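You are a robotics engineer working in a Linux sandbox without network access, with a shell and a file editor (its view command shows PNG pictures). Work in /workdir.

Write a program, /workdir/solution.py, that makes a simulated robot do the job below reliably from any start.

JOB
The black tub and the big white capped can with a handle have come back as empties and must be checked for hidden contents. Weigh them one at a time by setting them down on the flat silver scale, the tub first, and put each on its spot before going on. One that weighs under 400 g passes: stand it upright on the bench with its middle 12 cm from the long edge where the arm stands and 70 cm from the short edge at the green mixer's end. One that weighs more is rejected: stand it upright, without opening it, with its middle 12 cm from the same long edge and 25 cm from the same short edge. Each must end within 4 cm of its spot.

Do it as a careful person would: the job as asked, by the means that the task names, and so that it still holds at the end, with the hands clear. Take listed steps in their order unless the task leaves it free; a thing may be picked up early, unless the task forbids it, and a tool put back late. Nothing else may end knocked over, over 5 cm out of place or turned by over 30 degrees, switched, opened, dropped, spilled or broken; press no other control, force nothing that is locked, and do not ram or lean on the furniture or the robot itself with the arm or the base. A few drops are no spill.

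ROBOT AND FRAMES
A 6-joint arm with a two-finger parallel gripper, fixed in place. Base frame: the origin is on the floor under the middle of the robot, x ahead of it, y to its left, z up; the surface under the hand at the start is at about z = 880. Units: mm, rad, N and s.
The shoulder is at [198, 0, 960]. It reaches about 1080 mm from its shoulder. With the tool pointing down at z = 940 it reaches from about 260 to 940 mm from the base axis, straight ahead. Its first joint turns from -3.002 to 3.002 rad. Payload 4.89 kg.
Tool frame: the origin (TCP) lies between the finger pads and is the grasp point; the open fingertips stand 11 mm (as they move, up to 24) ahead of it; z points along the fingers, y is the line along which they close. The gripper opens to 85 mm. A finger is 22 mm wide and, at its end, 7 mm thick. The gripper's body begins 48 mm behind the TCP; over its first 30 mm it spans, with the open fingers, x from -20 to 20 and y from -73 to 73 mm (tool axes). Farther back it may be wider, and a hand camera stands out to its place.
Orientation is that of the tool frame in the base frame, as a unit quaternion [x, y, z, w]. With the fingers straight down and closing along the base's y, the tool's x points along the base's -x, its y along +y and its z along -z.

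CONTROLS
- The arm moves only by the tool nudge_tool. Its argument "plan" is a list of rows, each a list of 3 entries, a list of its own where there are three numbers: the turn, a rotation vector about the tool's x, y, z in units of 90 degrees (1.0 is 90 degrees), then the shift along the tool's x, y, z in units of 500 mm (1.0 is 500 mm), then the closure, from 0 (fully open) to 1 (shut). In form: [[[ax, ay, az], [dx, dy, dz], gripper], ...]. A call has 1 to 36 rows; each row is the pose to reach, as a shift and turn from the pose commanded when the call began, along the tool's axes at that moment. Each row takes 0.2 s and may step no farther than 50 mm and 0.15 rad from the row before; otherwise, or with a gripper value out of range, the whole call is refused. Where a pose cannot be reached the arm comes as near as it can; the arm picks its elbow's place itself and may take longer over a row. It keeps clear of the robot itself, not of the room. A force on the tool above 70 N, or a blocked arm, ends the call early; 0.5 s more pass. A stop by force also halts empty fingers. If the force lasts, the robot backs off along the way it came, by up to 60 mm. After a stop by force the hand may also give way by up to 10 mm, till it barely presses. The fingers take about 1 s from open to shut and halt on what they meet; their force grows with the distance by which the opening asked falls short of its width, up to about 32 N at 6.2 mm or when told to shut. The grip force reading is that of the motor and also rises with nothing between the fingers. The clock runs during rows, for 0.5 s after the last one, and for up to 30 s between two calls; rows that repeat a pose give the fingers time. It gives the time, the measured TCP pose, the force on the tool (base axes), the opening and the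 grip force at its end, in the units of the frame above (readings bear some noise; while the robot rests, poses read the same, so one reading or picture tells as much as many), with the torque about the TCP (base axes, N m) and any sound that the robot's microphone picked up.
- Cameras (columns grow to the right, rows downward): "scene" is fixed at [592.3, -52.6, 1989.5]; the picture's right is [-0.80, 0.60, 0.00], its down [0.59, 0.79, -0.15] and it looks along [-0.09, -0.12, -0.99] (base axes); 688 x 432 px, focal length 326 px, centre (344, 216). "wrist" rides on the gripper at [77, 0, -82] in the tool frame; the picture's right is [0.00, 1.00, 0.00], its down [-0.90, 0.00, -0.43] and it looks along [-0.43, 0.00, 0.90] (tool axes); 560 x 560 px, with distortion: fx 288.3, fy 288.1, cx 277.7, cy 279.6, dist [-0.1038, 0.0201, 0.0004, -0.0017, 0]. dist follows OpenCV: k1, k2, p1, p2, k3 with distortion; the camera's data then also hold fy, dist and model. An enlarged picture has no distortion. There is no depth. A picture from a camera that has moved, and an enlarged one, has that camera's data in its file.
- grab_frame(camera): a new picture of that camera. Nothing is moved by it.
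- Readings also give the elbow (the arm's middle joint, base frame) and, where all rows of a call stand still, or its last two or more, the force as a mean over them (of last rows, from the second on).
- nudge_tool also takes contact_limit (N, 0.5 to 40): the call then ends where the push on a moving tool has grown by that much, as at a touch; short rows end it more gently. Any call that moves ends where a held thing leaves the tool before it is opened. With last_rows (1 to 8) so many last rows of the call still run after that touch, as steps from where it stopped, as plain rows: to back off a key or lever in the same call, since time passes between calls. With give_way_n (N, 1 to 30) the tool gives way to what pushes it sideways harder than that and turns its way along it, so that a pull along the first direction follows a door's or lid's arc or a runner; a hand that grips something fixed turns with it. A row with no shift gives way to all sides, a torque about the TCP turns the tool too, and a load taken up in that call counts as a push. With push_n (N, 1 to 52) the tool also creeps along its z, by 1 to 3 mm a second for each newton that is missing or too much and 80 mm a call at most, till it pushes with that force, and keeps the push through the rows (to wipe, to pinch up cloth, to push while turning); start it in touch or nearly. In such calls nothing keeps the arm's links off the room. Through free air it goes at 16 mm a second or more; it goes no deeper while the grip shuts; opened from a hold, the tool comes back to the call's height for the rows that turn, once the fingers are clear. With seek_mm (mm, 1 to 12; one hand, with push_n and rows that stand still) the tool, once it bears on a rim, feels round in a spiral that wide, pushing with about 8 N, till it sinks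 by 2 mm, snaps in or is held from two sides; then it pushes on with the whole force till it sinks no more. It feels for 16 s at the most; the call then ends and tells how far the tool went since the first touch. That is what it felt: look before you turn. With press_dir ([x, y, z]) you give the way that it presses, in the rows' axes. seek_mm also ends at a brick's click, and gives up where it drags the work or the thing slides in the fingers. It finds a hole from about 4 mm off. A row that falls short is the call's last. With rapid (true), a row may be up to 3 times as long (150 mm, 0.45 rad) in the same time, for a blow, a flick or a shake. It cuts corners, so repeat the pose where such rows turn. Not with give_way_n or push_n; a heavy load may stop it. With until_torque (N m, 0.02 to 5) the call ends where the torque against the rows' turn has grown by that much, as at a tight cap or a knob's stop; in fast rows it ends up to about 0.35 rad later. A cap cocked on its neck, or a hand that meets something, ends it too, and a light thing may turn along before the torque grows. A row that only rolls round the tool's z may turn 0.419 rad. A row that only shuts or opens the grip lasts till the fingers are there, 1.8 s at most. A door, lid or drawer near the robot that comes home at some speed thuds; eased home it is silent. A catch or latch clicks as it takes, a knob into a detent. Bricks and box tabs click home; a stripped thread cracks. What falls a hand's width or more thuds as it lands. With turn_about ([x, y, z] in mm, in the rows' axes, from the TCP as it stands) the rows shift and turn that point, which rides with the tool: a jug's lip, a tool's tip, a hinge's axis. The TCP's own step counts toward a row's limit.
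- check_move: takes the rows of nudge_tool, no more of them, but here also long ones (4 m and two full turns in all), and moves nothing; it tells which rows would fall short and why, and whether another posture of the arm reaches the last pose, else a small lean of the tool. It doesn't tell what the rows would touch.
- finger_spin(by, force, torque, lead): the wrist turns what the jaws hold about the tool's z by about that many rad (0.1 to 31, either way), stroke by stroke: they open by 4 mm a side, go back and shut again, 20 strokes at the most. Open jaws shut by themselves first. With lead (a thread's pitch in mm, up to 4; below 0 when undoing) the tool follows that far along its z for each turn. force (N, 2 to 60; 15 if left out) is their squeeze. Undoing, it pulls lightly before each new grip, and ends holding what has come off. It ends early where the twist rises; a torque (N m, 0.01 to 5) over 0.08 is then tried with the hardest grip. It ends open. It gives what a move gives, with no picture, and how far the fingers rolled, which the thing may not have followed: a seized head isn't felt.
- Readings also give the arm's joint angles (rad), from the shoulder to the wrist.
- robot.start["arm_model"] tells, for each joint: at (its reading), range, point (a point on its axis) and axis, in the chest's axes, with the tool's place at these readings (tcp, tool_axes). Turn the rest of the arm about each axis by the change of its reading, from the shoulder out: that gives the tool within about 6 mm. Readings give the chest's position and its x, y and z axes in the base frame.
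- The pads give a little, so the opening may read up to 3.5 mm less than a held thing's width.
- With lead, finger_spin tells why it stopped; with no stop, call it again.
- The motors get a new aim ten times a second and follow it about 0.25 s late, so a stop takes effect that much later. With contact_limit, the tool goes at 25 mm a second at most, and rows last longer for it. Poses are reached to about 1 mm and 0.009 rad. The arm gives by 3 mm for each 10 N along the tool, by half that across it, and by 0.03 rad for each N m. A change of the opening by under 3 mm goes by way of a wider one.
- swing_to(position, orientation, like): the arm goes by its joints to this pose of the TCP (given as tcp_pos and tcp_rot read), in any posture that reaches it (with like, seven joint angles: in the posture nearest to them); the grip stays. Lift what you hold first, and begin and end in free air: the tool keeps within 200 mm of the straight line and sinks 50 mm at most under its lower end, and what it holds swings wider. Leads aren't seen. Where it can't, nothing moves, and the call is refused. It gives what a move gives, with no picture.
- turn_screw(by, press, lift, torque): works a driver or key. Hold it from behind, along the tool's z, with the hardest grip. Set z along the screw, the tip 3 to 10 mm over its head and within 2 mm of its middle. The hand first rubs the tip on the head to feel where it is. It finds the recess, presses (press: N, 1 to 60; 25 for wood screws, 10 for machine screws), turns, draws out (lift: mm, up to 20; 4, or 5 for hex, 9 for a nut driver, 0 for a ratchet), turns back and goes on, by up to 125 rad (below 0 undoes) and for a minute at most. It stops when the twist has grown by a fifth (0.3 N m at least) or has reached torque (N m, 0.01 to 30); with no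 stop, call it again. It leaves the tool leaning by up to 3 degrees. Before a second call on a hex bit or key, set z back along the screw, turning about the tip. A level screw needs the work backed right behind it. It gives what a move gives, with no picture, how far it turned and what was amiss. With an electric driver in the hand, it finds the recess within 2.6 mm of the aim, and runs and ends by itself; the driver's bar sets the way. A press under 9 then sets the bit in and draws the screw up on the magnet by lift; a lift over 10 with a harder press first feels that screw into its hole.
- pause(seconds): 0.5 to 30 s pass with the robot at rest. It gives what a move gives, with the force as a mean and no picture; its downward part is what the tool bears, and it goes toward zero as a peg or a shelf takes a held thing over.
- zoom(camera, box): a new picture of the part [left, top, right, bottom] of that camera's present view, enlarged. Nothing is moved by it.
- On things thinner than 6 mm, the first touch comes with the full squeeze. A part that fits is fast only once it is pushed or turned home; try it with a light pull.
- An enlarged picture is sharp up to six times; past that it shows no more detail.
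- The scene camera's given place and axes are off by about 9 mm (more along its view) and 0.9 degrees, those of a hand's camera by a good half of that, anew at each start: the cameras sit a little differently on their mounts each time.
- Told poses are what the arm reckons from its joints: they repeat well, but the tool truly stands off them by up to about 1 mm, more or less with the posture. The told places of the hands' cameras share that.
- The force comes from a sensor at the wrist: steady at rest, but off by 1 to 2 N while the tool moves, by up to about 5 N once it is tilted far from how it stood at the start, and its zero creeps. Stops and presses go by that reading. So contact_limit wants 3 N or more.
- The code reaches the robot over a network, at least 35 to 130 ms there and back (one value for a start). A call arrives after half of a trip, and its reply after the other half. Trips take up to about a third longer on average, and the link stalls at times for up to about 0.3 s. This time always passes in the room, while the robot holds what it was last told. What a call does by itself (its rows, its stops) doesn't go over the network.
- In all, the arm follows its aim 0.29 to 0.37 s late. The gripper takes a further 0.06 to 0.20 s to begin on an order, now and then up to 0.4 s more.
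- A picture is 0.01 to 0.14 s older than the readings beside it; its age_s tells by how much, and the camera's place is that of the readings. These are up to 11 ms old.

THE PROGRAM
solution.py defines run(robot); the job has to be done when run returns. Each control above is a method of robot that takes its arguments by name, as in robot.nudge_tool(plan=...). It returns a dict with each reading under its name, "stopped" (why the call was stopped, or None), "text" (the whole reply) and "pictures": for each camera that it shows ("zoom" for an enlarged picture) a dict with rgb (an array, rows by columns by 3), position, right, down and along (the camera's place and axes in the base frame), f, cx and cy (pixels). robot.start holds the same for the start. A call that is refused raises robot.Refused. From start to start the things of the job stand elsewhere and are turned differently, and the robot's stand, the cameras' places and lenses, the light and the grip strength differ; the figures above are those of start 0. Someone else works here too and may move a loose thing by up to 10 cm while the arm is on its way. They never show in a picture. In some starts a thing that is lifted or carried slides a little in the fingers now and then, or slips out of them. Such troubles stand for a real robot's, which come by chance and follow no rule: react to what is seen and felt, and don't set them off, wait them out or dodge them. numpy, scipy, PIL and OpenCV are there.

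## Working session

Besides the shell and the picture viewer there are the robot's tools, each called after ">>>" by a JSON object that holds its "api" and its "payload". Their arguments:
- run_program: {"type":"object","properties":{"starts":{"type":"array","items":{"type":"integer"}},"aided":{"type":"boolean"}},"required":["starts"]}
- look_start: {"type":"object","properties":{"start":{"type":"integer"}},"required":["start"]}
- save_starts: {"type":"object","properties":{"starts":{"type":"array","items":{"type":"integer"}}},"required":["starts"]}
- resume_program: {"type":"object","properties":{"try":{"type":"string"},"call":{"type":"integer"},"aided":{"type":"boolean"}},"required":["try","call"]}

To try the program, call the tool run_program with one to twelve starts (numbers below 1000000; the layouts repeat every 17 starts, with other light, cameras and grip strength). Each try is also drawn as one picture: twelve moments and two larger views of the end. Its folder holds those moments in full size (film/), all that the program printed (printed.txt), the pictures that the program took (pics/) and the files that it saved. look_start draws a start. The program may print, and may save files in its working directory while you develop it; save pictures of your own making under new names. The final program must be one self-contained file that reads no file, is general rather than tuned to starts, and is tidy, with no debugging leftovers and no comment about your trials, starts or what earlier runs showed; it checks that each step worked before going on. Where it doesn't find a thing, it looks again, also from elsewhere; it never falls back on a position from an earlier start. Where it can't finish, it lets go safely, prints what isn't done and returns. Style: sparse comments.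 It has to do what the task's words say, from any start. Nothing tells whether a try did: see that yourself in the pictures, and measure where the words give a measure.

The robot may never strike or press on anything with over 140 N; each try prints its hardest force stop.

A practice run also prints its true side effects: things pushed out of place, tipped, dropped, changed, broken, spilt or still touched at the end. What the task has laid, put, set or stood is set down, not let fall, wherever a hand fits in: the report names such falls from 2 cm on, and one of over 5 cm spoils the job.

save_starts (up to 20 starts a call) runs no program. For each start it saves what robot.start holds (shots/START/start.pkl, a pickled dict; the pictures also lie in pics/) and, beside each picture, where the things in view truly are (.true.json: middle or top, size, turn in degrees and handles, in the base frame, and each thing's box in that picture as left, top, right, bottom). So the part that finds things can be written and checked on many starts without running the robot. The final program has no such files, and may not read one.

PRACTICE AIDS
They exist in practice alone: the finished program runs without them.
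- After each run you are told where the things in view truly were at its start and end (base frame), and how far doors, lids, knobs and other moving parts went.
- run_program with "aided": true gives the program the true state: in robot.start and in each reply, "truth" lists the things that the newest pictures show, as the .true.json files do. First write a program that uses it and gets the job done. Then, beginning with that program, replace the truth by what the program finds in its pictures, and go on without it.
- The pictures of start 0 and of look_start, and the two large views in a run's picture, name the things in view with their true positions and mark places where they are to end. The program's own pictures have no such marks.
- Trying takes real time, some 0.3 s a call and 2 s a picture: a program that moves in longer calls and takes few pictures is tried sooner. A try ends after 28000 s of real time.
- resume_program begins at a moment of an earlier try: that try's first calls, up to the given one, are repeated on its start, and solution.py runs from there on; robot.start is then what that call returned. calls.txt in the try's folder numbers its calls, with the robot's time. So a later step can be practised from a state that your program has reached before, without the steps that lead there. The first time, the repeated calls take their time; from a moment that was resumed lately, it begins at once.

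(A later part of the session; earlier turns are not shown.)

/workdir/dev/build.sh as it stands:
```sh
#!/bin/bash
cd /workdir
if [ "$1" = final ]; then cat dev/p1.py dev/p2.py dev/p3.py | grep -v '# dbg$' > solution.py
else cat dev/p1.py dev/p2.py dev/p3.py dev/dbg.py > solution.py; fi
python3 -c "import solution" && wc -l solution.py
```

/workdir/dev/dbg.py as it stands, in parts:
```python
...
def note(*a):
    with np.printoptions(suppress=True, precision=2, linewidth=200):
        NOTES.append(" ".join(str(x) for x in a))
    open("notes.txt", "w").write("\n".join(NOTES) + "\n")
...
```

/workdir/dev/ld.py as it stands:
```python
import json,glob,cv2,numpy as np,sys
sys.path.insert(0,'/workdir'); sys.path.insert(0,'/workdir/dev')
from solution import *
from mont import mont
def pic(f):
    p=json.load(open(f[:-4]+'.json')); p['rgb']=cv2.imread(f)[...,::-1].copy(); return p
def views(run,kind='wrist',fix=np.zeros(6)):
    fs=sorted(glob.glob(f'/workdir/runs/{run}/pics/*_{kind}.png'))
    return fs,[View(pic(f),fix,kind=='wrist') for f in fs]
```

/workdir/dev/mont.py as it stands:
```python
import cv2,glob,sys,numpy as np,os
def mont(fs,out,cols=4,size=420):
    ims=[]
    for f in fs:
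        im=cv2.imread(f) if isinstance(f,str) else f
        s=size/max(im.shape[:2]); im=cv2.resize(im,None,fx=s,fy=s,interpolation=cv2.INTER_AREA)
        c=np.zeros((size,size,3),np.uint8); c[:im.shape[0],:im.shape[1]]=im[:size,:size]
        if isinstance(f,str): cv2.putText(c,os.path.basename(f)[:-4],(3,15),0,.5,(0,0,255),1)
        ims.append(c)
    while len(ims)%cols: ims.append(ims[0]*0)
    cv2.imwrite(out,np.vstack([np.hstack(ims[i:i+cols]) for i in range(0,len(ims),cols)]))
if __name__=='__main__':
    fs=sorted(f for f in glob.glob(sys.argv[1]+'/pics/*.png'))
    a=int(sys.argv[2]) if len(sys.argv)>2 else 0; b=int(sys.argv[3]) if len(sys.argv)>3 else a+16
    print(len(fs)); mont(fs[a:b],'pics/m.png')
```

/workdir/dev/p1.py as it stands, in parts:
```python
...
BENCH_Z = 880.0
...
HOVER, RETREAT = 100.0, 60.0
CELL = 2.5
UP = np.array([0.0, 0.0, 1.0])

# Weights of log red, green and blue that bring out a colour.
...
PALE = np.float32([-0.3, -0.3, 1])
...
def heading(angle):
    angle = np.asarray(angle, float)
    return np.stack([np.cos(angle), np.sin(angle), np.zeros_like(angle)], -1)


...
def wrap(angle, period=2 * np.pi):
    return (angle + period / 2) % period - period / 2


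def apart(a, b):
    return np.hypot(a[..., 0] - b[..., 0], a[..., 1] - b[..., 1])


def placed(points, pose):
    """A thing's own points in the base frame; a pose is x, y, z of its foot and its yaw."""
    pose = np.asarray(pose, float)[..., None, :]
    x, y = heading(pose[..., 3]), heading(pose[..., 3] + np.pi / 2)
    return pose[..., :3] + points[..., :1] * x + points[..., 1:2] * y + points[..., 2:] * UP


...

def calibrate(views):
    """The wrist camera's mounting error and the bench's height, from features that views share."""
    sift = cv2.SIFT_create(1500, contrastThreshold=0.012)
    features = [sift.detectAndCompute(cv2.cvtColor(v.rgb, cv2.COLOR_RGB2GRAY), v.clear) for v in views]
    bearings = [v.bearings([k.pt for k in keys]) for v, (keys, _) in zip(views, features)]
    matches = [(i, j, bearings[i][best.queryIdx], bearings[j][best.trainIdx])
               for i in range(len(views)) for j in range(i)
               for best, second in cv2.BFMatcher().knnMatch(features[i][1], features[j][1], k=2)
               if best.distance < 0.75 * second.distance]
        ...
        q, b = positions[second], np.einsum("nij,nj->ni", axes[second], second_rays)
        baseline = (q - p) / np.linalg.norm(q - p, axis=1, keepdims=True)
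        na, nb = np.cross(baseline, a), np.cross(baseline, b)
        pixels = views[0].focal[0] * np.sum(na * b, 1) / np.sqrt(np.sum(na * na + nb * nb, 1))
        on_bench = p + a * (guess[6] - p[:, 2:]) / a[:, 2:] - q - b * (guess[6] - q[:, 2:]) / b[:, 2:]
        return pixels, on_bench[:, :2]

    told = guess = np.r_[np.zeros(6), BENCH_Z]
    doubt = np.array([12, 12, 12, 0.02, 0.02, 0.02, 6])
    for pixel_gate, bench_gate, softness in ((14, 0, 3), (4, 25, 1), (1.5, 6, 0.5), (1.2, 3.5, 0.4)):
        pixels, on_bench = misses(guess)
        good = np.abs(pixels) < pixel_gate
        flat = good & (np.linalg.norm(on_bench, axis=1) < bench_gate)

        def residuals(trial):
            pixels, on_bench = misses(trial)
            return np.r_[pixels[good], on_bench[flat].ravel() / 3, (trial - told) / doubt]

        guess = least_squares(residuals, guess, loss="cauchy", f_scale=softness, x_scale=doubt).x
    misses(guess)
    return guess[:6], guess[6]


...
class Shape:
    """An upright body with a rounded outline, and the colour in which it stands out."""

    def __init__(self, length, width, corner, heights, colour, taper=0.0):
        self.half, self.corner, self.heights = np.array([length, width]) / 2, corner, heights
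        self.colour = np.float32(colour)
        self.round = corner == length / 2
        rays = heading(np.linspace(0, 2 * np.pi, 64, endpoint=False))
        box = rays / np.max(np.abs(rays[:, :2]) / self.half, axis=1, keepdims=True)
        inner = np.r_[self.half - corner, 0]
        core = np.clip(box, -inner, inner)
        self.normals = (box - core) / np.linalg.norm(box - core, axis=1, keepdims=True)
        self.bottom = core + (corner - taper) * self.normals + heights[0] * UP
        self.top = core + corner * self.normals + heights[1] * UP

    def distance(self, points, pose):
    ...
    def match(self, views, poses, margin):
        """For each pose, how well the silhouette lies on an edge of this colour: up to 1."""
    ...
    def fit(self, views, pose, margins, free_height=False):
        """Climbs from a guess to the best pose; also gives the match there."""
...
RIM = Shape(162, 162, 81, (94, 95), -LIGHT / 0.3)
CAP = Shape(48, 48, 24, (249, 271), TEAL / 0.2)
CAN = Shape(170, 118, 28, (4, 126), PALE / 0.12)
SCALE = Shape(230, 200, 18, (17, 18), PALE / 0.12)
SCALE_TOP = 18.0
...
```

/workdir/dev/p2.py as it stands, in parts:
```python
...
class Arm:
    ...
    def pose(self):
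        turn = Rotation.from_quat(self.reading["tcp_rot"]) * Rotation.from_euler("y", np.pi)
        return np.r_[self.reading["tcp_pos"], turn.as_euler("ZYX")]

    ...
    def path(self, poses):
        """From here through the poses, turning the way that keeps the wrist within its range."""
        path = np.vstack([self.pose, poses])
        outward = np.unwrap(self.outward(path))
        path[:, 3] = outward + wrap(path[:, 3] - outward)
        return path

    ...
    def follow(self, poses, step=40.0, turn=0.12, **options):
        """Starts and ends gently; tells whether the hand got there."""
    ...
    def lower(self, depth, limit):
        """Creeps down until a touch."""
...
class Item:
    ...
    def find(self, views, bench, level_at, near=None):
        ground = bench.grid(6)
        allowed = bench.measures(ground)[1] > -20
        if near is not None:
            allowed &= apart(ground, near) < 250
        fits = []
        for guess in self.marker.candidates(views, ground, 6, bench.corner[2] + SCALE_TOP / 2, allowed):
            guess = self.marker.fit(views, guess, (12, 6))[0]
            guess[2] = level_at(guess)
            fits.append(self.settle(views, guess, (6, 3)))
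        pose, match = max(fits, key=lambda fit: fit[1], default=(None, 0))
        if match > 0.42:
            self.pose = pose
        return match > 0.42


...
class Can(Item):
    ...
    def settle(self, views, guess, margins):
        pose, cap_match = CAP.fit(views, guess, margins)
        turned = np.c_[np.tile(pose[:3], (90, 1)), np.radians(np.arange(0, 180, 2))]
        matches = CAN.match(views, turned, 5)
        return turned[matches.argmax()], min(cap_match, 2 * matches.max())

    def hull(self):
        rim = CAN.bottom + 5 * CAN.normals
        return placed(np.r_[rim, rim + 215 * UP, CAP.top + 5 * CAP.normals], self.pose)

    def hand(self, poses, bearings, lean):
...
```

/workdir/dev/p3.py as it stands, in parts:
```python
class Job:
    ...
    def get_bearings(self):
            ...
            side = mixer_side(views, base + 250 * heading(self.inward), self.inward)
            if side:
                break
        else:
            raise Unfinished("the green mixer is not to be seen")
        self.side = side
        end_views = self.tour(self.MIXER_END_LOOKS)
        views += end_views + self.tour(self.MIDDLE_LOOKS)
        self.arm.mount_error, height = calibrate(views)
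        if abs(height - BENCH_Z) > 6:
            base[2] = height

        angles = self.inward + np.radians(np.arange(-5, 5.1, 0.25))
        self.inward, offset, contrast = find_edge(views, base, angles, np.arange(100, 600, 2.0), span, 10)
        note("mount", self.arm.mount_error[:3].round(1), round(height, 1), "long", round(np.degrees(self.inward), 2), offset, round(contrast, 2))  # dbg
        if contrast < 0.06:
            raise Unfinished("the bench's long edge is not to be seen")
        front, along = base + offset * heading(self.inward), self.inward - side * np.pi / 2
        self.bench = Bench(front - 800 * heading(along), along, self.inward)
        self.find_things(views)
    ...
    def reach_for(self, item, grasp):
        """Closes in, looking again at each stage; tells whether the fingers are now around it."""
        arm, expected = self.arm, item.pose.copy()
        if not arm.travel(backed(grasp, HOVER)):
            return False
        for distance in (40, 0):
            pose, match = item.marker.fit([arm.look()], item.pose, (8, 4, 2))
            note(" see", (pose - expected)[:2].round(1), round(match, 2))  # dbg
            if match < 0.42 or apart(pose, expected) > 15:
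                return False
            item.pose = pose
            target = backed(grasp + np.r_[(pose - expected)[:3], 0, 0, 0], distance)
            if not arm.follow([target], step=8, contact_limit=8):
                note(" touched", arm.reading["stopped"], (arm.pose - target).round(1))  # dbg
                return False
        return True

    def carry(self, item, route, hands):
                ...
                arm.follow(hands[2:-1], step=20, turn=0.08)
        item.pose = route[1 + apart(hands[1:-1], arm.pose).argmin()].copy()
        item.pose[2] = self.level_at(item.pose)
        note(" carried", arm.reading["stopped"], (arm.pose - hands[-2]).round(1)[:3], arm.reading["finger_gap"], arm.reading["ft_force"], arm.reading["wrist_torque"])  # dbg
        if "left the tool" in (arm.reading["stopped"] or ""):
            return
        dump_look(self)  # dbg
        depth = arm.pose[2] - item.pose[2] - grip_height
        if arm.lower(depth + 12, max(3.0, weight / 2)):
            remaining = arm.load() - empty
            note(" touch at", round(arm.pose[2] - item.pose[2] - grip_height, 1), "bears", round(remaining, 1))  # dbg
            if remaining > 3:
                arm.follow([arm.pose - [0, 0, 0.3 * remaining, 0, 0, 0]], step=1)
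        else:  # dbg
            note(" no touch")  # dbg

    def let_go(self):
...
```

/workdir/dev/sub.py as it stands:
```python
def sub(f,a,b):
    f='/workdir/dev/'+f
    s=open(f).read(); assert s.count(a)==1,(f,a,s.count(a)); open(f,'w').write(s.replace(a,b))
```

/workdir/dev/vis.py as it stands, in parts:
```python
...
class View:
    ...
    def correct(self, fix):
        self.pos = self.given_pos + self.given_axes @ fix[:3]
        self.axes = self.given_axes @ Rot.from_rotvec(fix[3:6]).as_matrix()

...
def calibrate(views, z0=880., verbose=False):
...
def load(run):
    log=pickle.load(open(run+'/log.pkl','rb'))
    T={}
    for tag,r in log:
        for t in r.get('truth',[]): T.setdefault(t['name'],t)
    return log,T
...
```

View /workdir/pics/m.png

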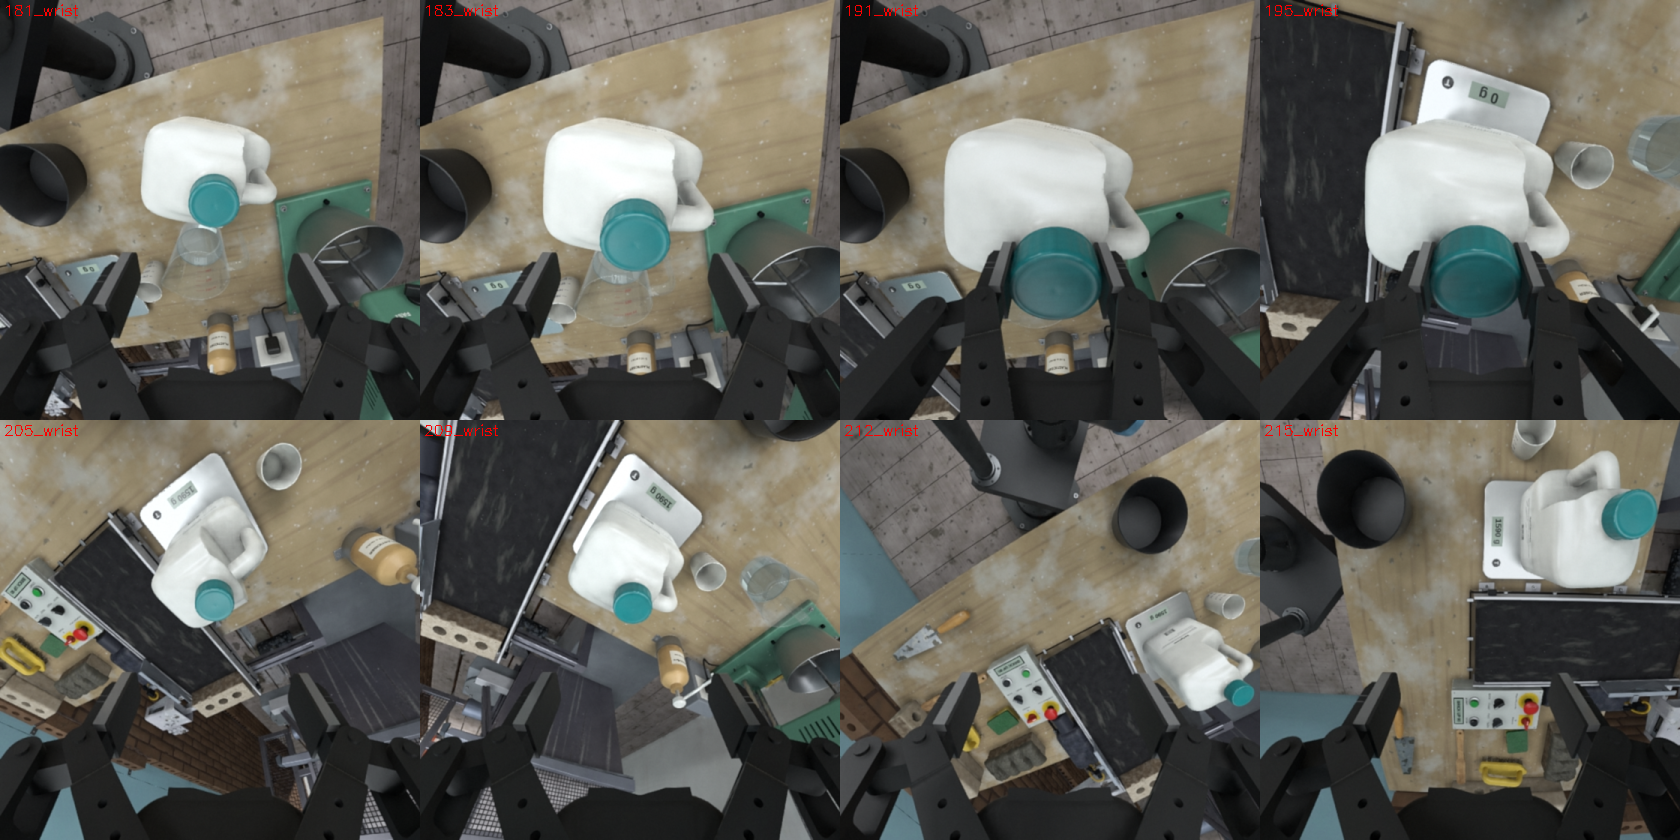

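```bash
cd /workdir; cat > dev/t9.py <<'E'
import sys; sys.path.insert(0,'dev')
from ld import *
from vis import load
def prof(vs,p,UPPER,off):
    turned=np.c_[np.tile(p[:3],(180,1)),np.radians(np.arange(0,360,2))]
    a=CAN.match(vs,turned,5)
    sh=turned.copy(); sh[:,:3]-=off*heading(turned[:,3])
    return a,UPPER.match(vs,sh,5)
cases=[]
fs,vs=views('012_start1'); fix,z=calibrate(vs[1:10])
for v in vs: v.correct(fix)
cases+=[(vs[47:49],[571,-494,898],49),(vs[47:48],[571,-494,898],49),(vs[48:49],[571,-494,898],49),(vs[49:58],[571,-494,898],49),(vs[41:43],[625,2,880],19),(vs[41:42],[625,2,880],19),(vs[1:10],[625,2,880],19)]
for run in sorted(glob.glob('runs/008_*')):
    log,T=load(run); x=pickle.load(open(run+'/fix.pkl','rb')) if 0 else None
    v2=[View(r['pictures']['wrist'],shows_gripper=True) for t,r in log if t=='survey']; calibrate(v2)
    j=T['deionised water jug']; cases+=[(v2,j['centre'][:2]+[880],j['yaw']),(v2[2:3],j['centre'][:2]+[880],j['yaw'])]
for L,W,c,h in ((120,118,28,200),(120,114,28,195),(120,114,34,205),(116,112,30,210)):
    U_=Shape(L,W,c,(h-1,h),PALE/.12); o=[]
    for v,p,y in cases:
        a,b=prof(v,np.array(p,float),U_,85-L/2); s=a+b
        o.append('%d(%.2f)'%(round(np.degrees(wrap(np.radians(2*s.argmax()-y)))),s.max()))
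    print(L,W,c,h,' '.join(o))
E
python3 dev/t9.py
```

```text
120 118 28 200 1(0.50) -1(0.64) 57(0.40) 5(0.41) 1(0.87) 3(0.82) -1(0.92) -3(0.56) 179(0.64) -1(0.93) -3(0.99) -1(0.92) -1(0.96) -3(0.76) -3(0.79) 0(0.82) 0(0.92) 0(0.86) 4(0.95) -1(0.91) -1(0.92) -1(0.84) -3(0.92) 4(0.65) 4(0.82) -1(0.93) -1(0.98) 0(0.81) -2(0.80) 4(0.81) 2(1.05)
120 114 28 195 3(0.40) 1(0.49) 57(0.39) 11(0.38) 1(0.81) 3(0.76) -1(0.83) 1(0.48) -179(0.65) -3(0.84) -1(0.92) -3(0.79) -3(0.92) 1(0.71) -3(0.78) 0(0.75) 0(0.92) 0(0.78) 4(0.93) -3(0.87) -1(0.89) -1(0.75) -5(0.90) 4(0.58) 2(0.80) -1(0.84) -1(0.90) 0(0.74) -2(0.79) 2(0.77) 2(1.02)
120 114 34 205 1(0.55) -1(0.70) 1(0.42) 1(0.43) 1(0.89) 1(0.85) -1(0.94) -1(0.60) 175(0.59) -1(0.95) -1(0.99) 1(0.92) -1(0.98) -1(0.78) -3(0.81) -2(0.83) 0(0.92) 0(0.84) 2(0.95) -3(0.92) -1(0.92) -1(0.84) -3(0.93) 2(0.70) 0(0.83) -1(0.99) -3(0.98) -2(0.81) -2(0.79) 2(0.84) 0(1.02)
116 112 30 210 -1(0.57) -3(0.73) -1(0.42) 3(0.44) -1(0.90) 1(0.85) -1(0.96) -1(0.64) 9(0.57) -1(0.96) -1(0.99) 1(0.91) -1(0.99) -1(0.79) -3(0.84) 0(0.84) 0(0.95) 0(0.85) 0(0.96) -1(0.92) -1(0.91) -1(0.82) -1(0.93) 0(0.75) 0(0.90) -1(1.00) -3(0.98) -2(0.81) -4(0.79) 0(0.86) -2(1.03)
```

```bash
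cd /workdir; python3 - <<'E'
import sys; sys.path.insert(0,'dev')
from sub import sub
sub('p1.py','''SCALE = Shape(''','''CAN_SHOULDER = Shape(116, 112, 30, (209, 210), PALE / 0.12, shift=-27)  # the handle is on the other side
SCALE = Shape(''')
sub('p1.py','colour, taper=0.0):','colour, taper=0.0, shift=0.0):')
sub('p1.py','''        self.bottom = core + (corner - taper) * self.normals + heights[0] * UP
        self.top = core + corner * self.normals + heights[1] * UP
''','''        self.bottom = core + (corner - taper) * self.normals + [shift, 0, heights[0]]
        self.top = core + corner * self.normals + [shift, 0, heights[1]]
''')
sub('p2.py','''        turned = np.c_[np.tile(pose[:3], (90, 1)), np.radians(np.arange(0, 180, 2))]
        matches = CAN.match(views, turned, 5)
        return turned[matches.argmax()], min(cap_match, 2 * matches.max())
''','''        turned = np.c_[np.tile(pose[:3], (180, 1)), np.radians(np.arange(0, 360, 2))]
        matches = CAN.match(views, turned, 5) + CAN_SHOULDER.match(views, turned, 5)
        return turned[matches.argmax()], min(cap_match, 1.8 * matches.max())
''')
sub('p2.py','''        rim = CAN.bottom + 5 * CAN.normals
        return placed(np.r_[rim, rim + 215 * UP, CAP.top + 5 * CAP.normals], self.pose)
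''','''        outlines = [CAN.bottom, CAN.top, CAN_SHOULDER.top, CAP.top, CAP.top + [58, 0, -45]]
        return placed(np.concatenate([outline + 5 * CAN.normals for outline in outlines]), self.pose)
''')
sub('p3.py','''        if arm.lower(depth + 12, max(3.0, weight / 2)):
            remaining = arm.load() - empty
            note(" touch at", round(arm.pose[2] - item.pose[2] - grip_height, 1), "bears", round(remaining, 1))  # dbg
            if remaining > 3:
                arm.follow([arm.pose - [0, 0, 0.3 * remaining, 0, 0, 0]], step=1)
        else:  # dbg
            note(" no touch")  # dbg
''','''        if not arm.lower(depth + 12, 3 + weight / 5):
            note(" no touch")  # dbg
            return
        for _ in range(4):
            borne = arm.load() - empty
            note(" touch at", round(arm.pose[2] - item.pose[2] - grip_height, 1), "bears", round(borne, 1))  # dbg
            if borne < 2:
                break
            arm.follow([arm.pose - [0, 0, 0.3 * borne + 0.3, 0, 0, 0]], step=1)
''')
E
dev/build.sh
```

```text
975 solution.py
```

>>> {"api": "run_program", "payload": {"starts": [1,7,16]}}

```text
start 1: the program ran to its end; ended at 351 s after 238 calls; force stops 0; side effects: none; picture: runs/013_start1/film.png
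truly, at the start (base frame, mm): mortar tub middle [135.0, -477.0, 928.0], turned -152.0 degrees; kitchen scale pan top [569.0, -496.0, 898.0], turned -135.0 degrees; bench front strip top [265.0, -308.0, 880.0], turned -135.0 degrees; deionised water jug middle [625.0, 2.0, 1014.0], turned 19.0 degrees; lid middle [625.0, 2.0, 1140.0], turned 19.0 degrees; measuring jug middle [715.0, -175.0, 952.0], turned 45.0 degrees; dosing cup middle [652.0, -338.0, 923.0], turned -135.0 degrees; mixer switch middle [902.0, 31.0, 1157.0], turned to -60.0 degrees (shut -60.0, open 60.0)
truly, at the end (base frame, mm): mortar tub middle [353.0, -209.0, 928.0], turned -150.0 degrees; kitchen scale pan top [569.0, -496.0, 898.0], turned -135.0 degrees; bench front strip top [265.0, -308.0, 880.0], turned -135.0 degrees; deionised water jug middle [667.0, 104.0, 1014.0], turned 78.0 degrees; lid middle [667.0, 104.0, 1140.0], turned 78.0 degrees; mixer switch middle [902.0, 31.0, 1157.0], turned to -60.0 degrees (shut -60.0, open 60.0); mixer head middle [1015.0, -81.0, 1180.0], slid to 0.0 (shut 0.0, open 170.0); measuring jug middle [715.0, -175.0, 952.0], turned 45.0 degrees
truly, parts that move: mixer switch turns from -60 (shut) to 60 (open) degrees: -60 at the start, -60 to -60 on the way, -60 at the end; kitchen scale tare button slides from 0 (shut) to 2 (open) mm: -0 at the start, -0 to -0 on the way, -0 at the end; plasticiser pump slides from 0 (shut) to 13 (open) mm: -0 at the start, -0 to -0 on the way, -0 at the end; mixer head slides from 0 (shut) to 170 (open) mm: 0 at the start, 0 to 0 on the way, 0 at the end; mixer paddle turns from 0 (shut) to 360 (open) degrees: -0 at the start, -0 to -0 on the way, -0 at the end; belt start button slides from 0 (shut) to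 4 (open) mm: -0 at the start, -0 to -0 on the way, -0 at the end; belt stop button slides from 0 (shut) to 4 (open) mm: -0 at the start, -0 to -0 on the way, -0 at the end; belt direction switch turns from -35 (shut) to 35 (open) degrees: -35 at the start, -35 to -35 on the way, -35 at the end
The tub weighs 140 g: passed.
The can weighs 1590 g: rejected.
Both are weighed and stand on their spots.

start 7: the program ran to its end; ended at 357 s after 239 calls; force stops 0; side effects: none; picture: runs/013_start7/film.png
truly, at the start (base frame, mm): mortar tub middle [242.0, -519.0, 928.0], turned 162.0 degrees; kitchen scale pan top [573.0, -460.0, 898.0], turned -135.0 degrees; bench front strip top [301.0, -343.0, 880.0], turned -135.0 degrees; deionised water jug middle [537.0, 5.0, 1014.0], turned -134.0 degrees; lid middle [537.0, 5.0, 1140.0], turned -134.0 degrees; measuring jug middle [719.0, -140.0, 952.0], turned 45.0 degrees; dosing cup middle [655.0, -302.0, 923.0], turned -135.0 degrees
truly, at the end (base frame, mm): mortar tub middle [392.0, -238.0, 928.0], turned 156.0 degrees; kitchen scale pan top [573.0, -460.0, 898.0], turned -135.0 degrees; bench front strip top [301.0, -343.0, 880.0], turned -135.0 degrees; deionised water jug middle [718.0, 71.0, 1014.0], turned -118.0 degrees; lid middle [718.0, 71.0, 1140.0], turned -118.0 degrees; mixer switch middle [938.0, -4.0, 1157.0], turned to -60.0 degrees (shut -60.0, open 60.0); measuring jug middle [719.0, -140.0, 952.0], turned 45.0 degrees; mixer head middle [1050.0, -117.0, 1180.0], slid to 0.0 (shut 0.0, open 170.0)
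truly, parts that move: kitchen scale tare button slides from 0 (shut) to 2 (open) mm: -0 at the start, -0 to -0 on the way, -0 at the end; mixer switch turns from -60 (shut) to 60 (open) degrees: -60 at the start, -60 to -60 on the way, -60 at the end; mixer head slides from 0 (shut) to 170 (open) mm: 0 at the start, 0 to 0 on the way, 0 at the end; belt start button slides from 0 (shut) to 4 (open) mm: -0 at the start, -0 to -0 on the way, -0 at the end; belt direction switch turns from -35 (shut) to 35 (open) degrees: -35 at the start, -35 to -35 on the way, -35 at the end; belt stop button slides from 0 (shut) to 4 (open) mm: -0 at the start, -0 to -0 on the way, -0 at the end; emergency stop slides from 0 (shut) to 7 (open) mm: 0 at the start, 0 to 0 on the way, 0 at the end; belt speed switch turns from -35 (shut) to 35 (open) degrees: -35 at the start, -35 to -35 on the way, -35 at the end
The tub weighs 140 g: passed.
The can weighs 1590 g: rejected.
Both are weighed and stand on their spots.

start 16: the program ran to its end; ended at 375 s after 235 calls; force stops 0; side effects: none; picture: runs/013_start16/film.png
truly, at the start (base frame, mm): mortar tub middle [390.0, -456.0, 928.0], turned 22.0 degrees; kitchen scale pan top [730.0, -617.0, 898.0], turned -135.0 degrees; bench front strip top [336.0, -378.0, 880.0], turned -135.0 degrees; deionised water jug middle [597.0, -139.0, 1014.0], turned 32.0 degrees; gauging trowel middle [-53.0, -732.0, 908.0], turned -135.0 degrees; belt start button middle [246.0, -750.0, 943.0], slid to -0.0 (shut 0.0, open 4.0); belt stop button middle [199.0, -796.0, 943.0], slid to -0.0 (shut 0.0, open 4.0)
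truly, at the end (base frame, mm): mortar tub middle [421.0, -280.0, 928.0], turned 70.0 degrees; kitchen scale pan top [730.0, -617.0, 898.0], turned -135.0 degrees; bench front strip top [336.0, -378.0, 880.0], turned -135.0 degrees; deionised water jug middle [739.0, 41.0, 1014.0], turned 62.0 degrees; lid middle [739.0, 41.0, 1140.0], turned 62.0 degrees; mixer switch middle [973.0, -40.0, 1157.0], turned to -60.0 degrees (shut -60.0, open 60.0); mixer head middle [1086.0, -152.0, 1180.0], slid to 0.0 (shut 0.0, open 170.0)
truly, parts that move: belt start button slides from 0 (shut) to 4 (open) mm: -0 at the start, -0 to -0 on the way, -0 at the end; belt stop button slides from 0 (shut) to 4 (open) mm: -0 at the start, -0 to -0 on the way, -0 at the end; kitchen scale tare button slides from 0 (shut) to 2 (open) mm: -0 at the start, -0 to -0 on the way, -0 at the end; mixer switch turns from -60 (shut) to 60 (open) degrees: -60 at the start, -60 to -60 on the way, -60 at the end; plasticiser pump slides from 0 (shut) to 13 (open) mm: -0 at the start, -0 to -0 on the way, -0 at the end; belt direction switch turns from -35 (shut) to 35 (open) degrees: -35 at the start, -35 to -35 on the way, -35 at the end; belt speed switch turns from -35 (shut) to 35 (open) degrees: -35 at the start, -35 to -35 on the way, -35 at the end; emergency stop slides from 0 (shut) to 7 (open) mm: 0 at the start, 0 to 0 on the way, 0 at the end
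The tub weighs 140 g: passed.
The can weighs 1590 g: rejected.
Both are weighed and stand on their spots.
```

```bash
cd /workdir; cat > dev/err.py <<'E'
import sys,numpy as np
# usage: err.py "strip_x strip_y tub_x tub_y can_x can_y" ...
u=np.array([1,1])/2**.5; v=np.array([1,-1])/2**.5
for a in sys.argv[1:]:
    n=np.array(a.split(),float); s=n[:2]
    print('tub %.0f can %.0f'%(np.linalg.norm(n[2:4]-(s+130*u-10*v)),np.linalg.norm(n[4:6]-(s+580*u-10*v))),end=' | ')
E
python3 dev/err.py "265 -308 353 -209 667 104" "301 -343 392 -238 718 71" "336 -378 421 -280 739 41"; echo; grep -v "^display" runs/013_start16/notes.txt | cut -c1-170; echo; grep -E "route|grip|check|skip" runs/013_start7/notes.txt | cut -c1-170
python3 - <<'E'
import sys; sys.path.insert(0,'dev')
from ld import *
ims=[cv2.imread(f) for r in ('013_start7','013_start16') for f in sorted(glob.glob(f'runs/{r}/route*.png'))]
cv2.imwrite('pics/m.png',np.vstack([np.hstack([i[:280,100:] for i in ims[k:k+2]]) for k in range(0,8,2)]))
E
```

```text
tub 3 can 5 | tub 9 can 14 | tub 1 can 2 | 
mount [ 3.  -2.5 -3.5] 884.0 long -45.0 335.0 0.27
things [ 388.3 -452.9  880.     0. ] [ 596.7 -139.9  880.     0.6] [ 714.59 -605.08  880.      5.5 ]
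short -757.0 0.46 [832. 298. 880.]
located tub [ 388.1 -454.6  880.     0. ] free [-0.1 -0.6  0.9] 0.63 2
route 60 tightest 31.0 at ends [31. 66.]
grip [255.   0.   7.] to 255.0 cost 20
 see [ 0.4 -1.2] 0.67
 see [-1.2  0.6] 0.55
 gap 2.9 28.3 dz 0.3
 weight 1.7 [-0.01, 0.1, 0.01]
 carried None [0.7 0.2 0. ] 2.9 [-0.4, 0.8, -1.8] [-0.1, 0.04, 0.0]
 touch at 1.6 bears -0.5
located tub [ 727.2 -619.1  898.     0. ] free [-0.1  1.   0.8] 0.49 2
located tub [ 727.5 -619.1  898.     0. ] free [-0.3  0.9  0.5] 0.49 2
route 61 tightest 55.0 at ends [66. 55.]
grip [240.   0.   7.] to 285.0 cost 30
 see [-2.   2.6] 0.63
 see [-1.   2.4] 0.62
 gap 5.1 31.3 dz 0.5
 weight 1.7 [0.07, 0.06, 0.02]
 carried None [ 0.7  0.9 -1. ] 5.1 [0.0, -0.2, -1.8] [-0.01, 0.08, 0.01]
 touch at 0.9 bears -0.5
located tub [ 419.9 -280.6  880.     0. ] free [-0.3  0.6  2.1] 0.74 2
things [ 420.3 -280.3  880.     0. ] [ 596.4 -139.4  880.     0.5] [ 714.48 -605.08  880.      5.5 ]
located can [ 595.7 -139.7  880.     0.5] free [ 1.2 -0.6 -2.4] 0.68 2
route 65 tightest 53.0 at ends [57. 64.]
grip [300. -37.   0.] to 315.0 cost 107
 see [ 0.2 -1. ] 0.63
 see [ 2.  -4.2] 0.6
 gap 47.1 32.2 dz 0.4
 weight 16.0 [-0.21, -0.16, 0.01]
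 carried None [-0.4  0.1  0.2] 47.1 [0.3, 0.3, -17.1] [-0.09, -0.22, 0.01]
 touch at 0.5 bears 13.0
 touch at 0.5 bears 3.1
 touch at 0.5 bears 2.3
 touch at 0.3 bears 0.8
located can [ 723.  -617.2  898.     0.9] free [-1.5  1.1  1.5] 0.62 2
located can [ 723.  -617.5  898.     0.9] free [-1.3  1.2  1.3] 0.62 2
route 94 tightest 56.0 at ends [ 64. 115.]
grip [315. -37.   0.] to 330.0 cost 105
 see [ 0.4 -0.2] 0.68
 see [ 1.2 -1.2] 0.64
 gap 47.1 32.5 dz 1.2
 weight 15.9 [-0.12, -0.15, -0.03]
 carried None [ 0.5  0.  -0.4] 47.1 [0.7, 0.5, -16.6] [-0.07, -0.13, -0.01]
 touch at 0.2 bears 13.6
 touch at 0.3 bears 3.6
 touch at 0.1 bears 0.5
located can [737.8  39.7 880.    1. ] free [ 1.2 -0.4 -2.3] 0.69 2
located tub [ 420.  -280.6  880.     0. ] free [-0.2  0.6  1.8] 0.74 2
located can [738.1  39.7 880.    1. ] free [ 1.2  0.  -2.4] 0.69 2

route 59 tightest 23.0 at ends [23. 50.]
grip [-45.   0.  -7.] to -45.0 cost 1
route 38 tightest 48.0 at ends [ 50. 117.]
grip [-75.   0.  -7.] to -75.0 cost 11
  check 24 [ 176.7 -434.7 1390.    -1.3] row 15, 16, 17, 18, 19, 20, 21, 22, 23, 24 (row 15: the arm would meet the robot's body; short by 23.0 mm and 0.
route 60 tightest 17.0 at ends [110.  51.]
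grip [330.   0.   0.] to 330.0 cost 4
route 79 tightest 18.0 at ends [51. 63.]
grip [330.   0.   0.] to 345.0 cost 18
```

View /workdir/pics/m.png

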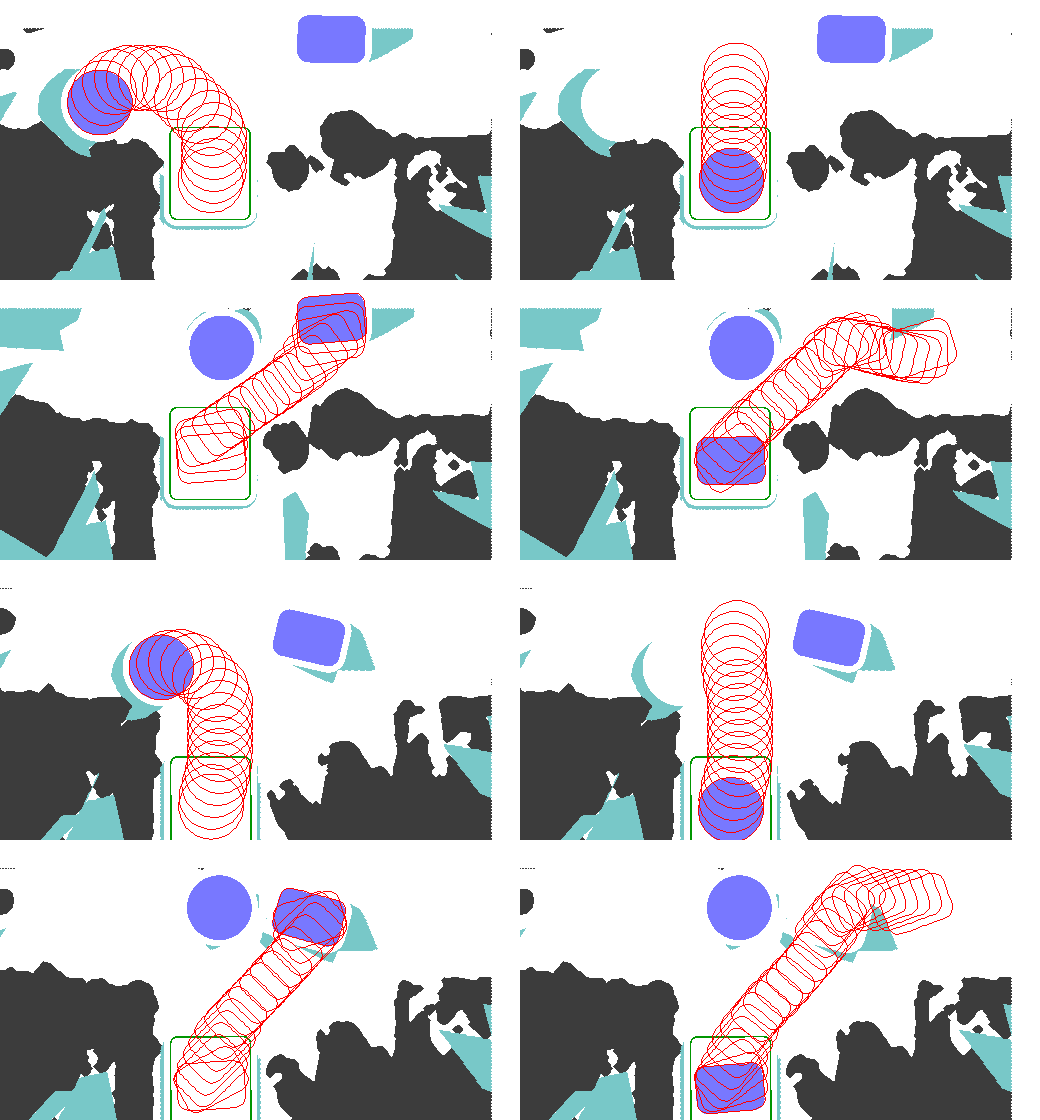

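```bash
cd /workdir; grep -E "mount|short|located" runs/013_start7/notes.txt | sed -n '1,2p;$p'; python3 - <<'E'
import sys; sys.path.insert(0,'dev')
from sub import sub
sub('p1.py','def calibrate(views):','def calibrate(views, height_doubt):')
sub('p1.py','0.02, 0.02, 0.02, 6])','0.02, 0.02, 0.02, height_doubt])')
sub('p1.py','''        guess = least_squares(residuals, guess, loss="cauchy", f_scale=softness, x_scale=doubt).x''','''        guess = least_squares(residuals, guess, loss="cauchy", f_scale=softness, x_scale=doubt).x''')
sub('p3.py','''        self.arm.mount_error, height = calibrate(views)
        if abs(height - BENCH_Z) > 6:
            base[2] = height
''','''        self.arm.mount_error, height = calibrate(views, 6)
        if abs(height - BENCH_Z) < 8:
            self.arm.mount_error, height = calibrate(views, 0.01)
        base[2] = height
''')
E
dev/build.sh; cat > dev/t10.py <<'E'
import sys; sys.path.insert(0,'dev')
from ld import *
from vis import load,V
for run in sorted(glob.glob('runs/008_*')):
    log,T=load(run)
    vs=[View(r['pictures']['wrist'],shows_gripper=True) for t,r in log if t=='survey']
    o=[]
    for d in (6,.01):
        fix,z=calibrate(vs,d)
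        e=[]
        for S,c in ((RIM,T['mortar tub']['centre']),(CAP,T['lid']['centre']),(SCALE,np.array(T['kitchen scale pan']['top'])-18*V)):
            p=np.r_[c[:2],880,-np.pi/4]
            es=[]
            for v in vs:
                q,m=S.fit([v],p,(6,3,2))
                if m>.5: es.append(apart(q,p))
            e.append(np.mean(es))
        o.append((round(z,1),np.round(e,1).tolist()))
    print(run[-7:],o)
E
python3 dev/t10.py | sed 's/np.float64//g'
```

```text
mount [2.4 1.6 6.5] 880.1 long -45.0 287.0 0.18
short -761.0 0.52 [801. 335. 880.]
located can [718.5  70.7 880.    4.2] free [ 1.2  0.  -2.6] 0.64 2
976 solution.py
_start0 [((879.2), [1.8, 0.7, 1.5]), ((880.0), [1.8, 1.1, 1.4])]
_start1 [((880.0), [1.1, 1.6, 1.8]), ((880.0), [1.1, 1.6, 1.8])]
start11 [((881.1), [1.8, 1.5, 1.5]), ((880.0), [1.5, 1.3, 1.1])]
start12 [((880.5), [1.0, 0.9, 1.3]), ((880.0), [1.2, 1.1, 1.3])]
start15 [((880.8), [2.4, 1.3, 1.2]), ((880.0), [2.3, 1.0, 1.4])]
start16 [((882.7), [2.6, 0.9, 3.2]), ((880.0), [2.2, 1.6, 3.9])]
_start2 [((880.4), [1.6, 1.1, 1.1]), ((880.0), [1.5, 1.0, 1.1])]
_start3 [((881.5), [1.0, 0.5, 1.5]), ((880.0), [1.3, 0.6, 2.1])]
_start4 [((880.9), [1.2, 1.7, 0.9]), ((880.0), [1.3, 1.6, 1.0])]
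_start5 [((879.7), [1.5, 0.4, 1.4]), ((880.0), [1.4, 0.7, 1.5])]
_start7 [((878.6), [2.0, 1.0, 1.0]), ((880.0), [1.7, 1.2, 0.8])]
_start9 [((880.5), [1.5, 1.8, 1.4]), ((880.0), [1.6, 1.7, 1.5])]
```

```bash
cd /workdir; python3 - <<'E'
import sys; sys.path.insert(0,'dev')
from sub import sub
sub('p1.py','def calibrate(views, height_doubt):','def calibrate(views):')
sub('p1.py','0.02, 0.02, 0.02, height_doubt])','0.02, 0.02, 0.02, 3])')
sub('p3.py','''        self.arm.mount_error, height = calibrate(views, 6)
        if abs(height - BENCH_Z) < 8:
            self.arm.mount_error, height = calibrate(views, 0.01)
        base[2] = height
''','''        self.arm.mount_error, height = calibrate(views)
        if abs(height - BENCH_Z) > 7:
            base[2] = height
''')
sub('p2.py','''        if match > 0.42:
            self.pose = pose
        return match > 0.42
''','''        if match > GOOD_MATCH:
            self.pose = pose
        return match > GOOD_MATCH
''')
sub('p3.py','if match < 0.42 or','if match < GOOD_MATCH or')
sub('p1.py','CELL = 2.5\n','CELL = 2.5\nGOOD_MATCH = 0.38\n')
E
dev/build.sh
```

```text
976 solution.py
```

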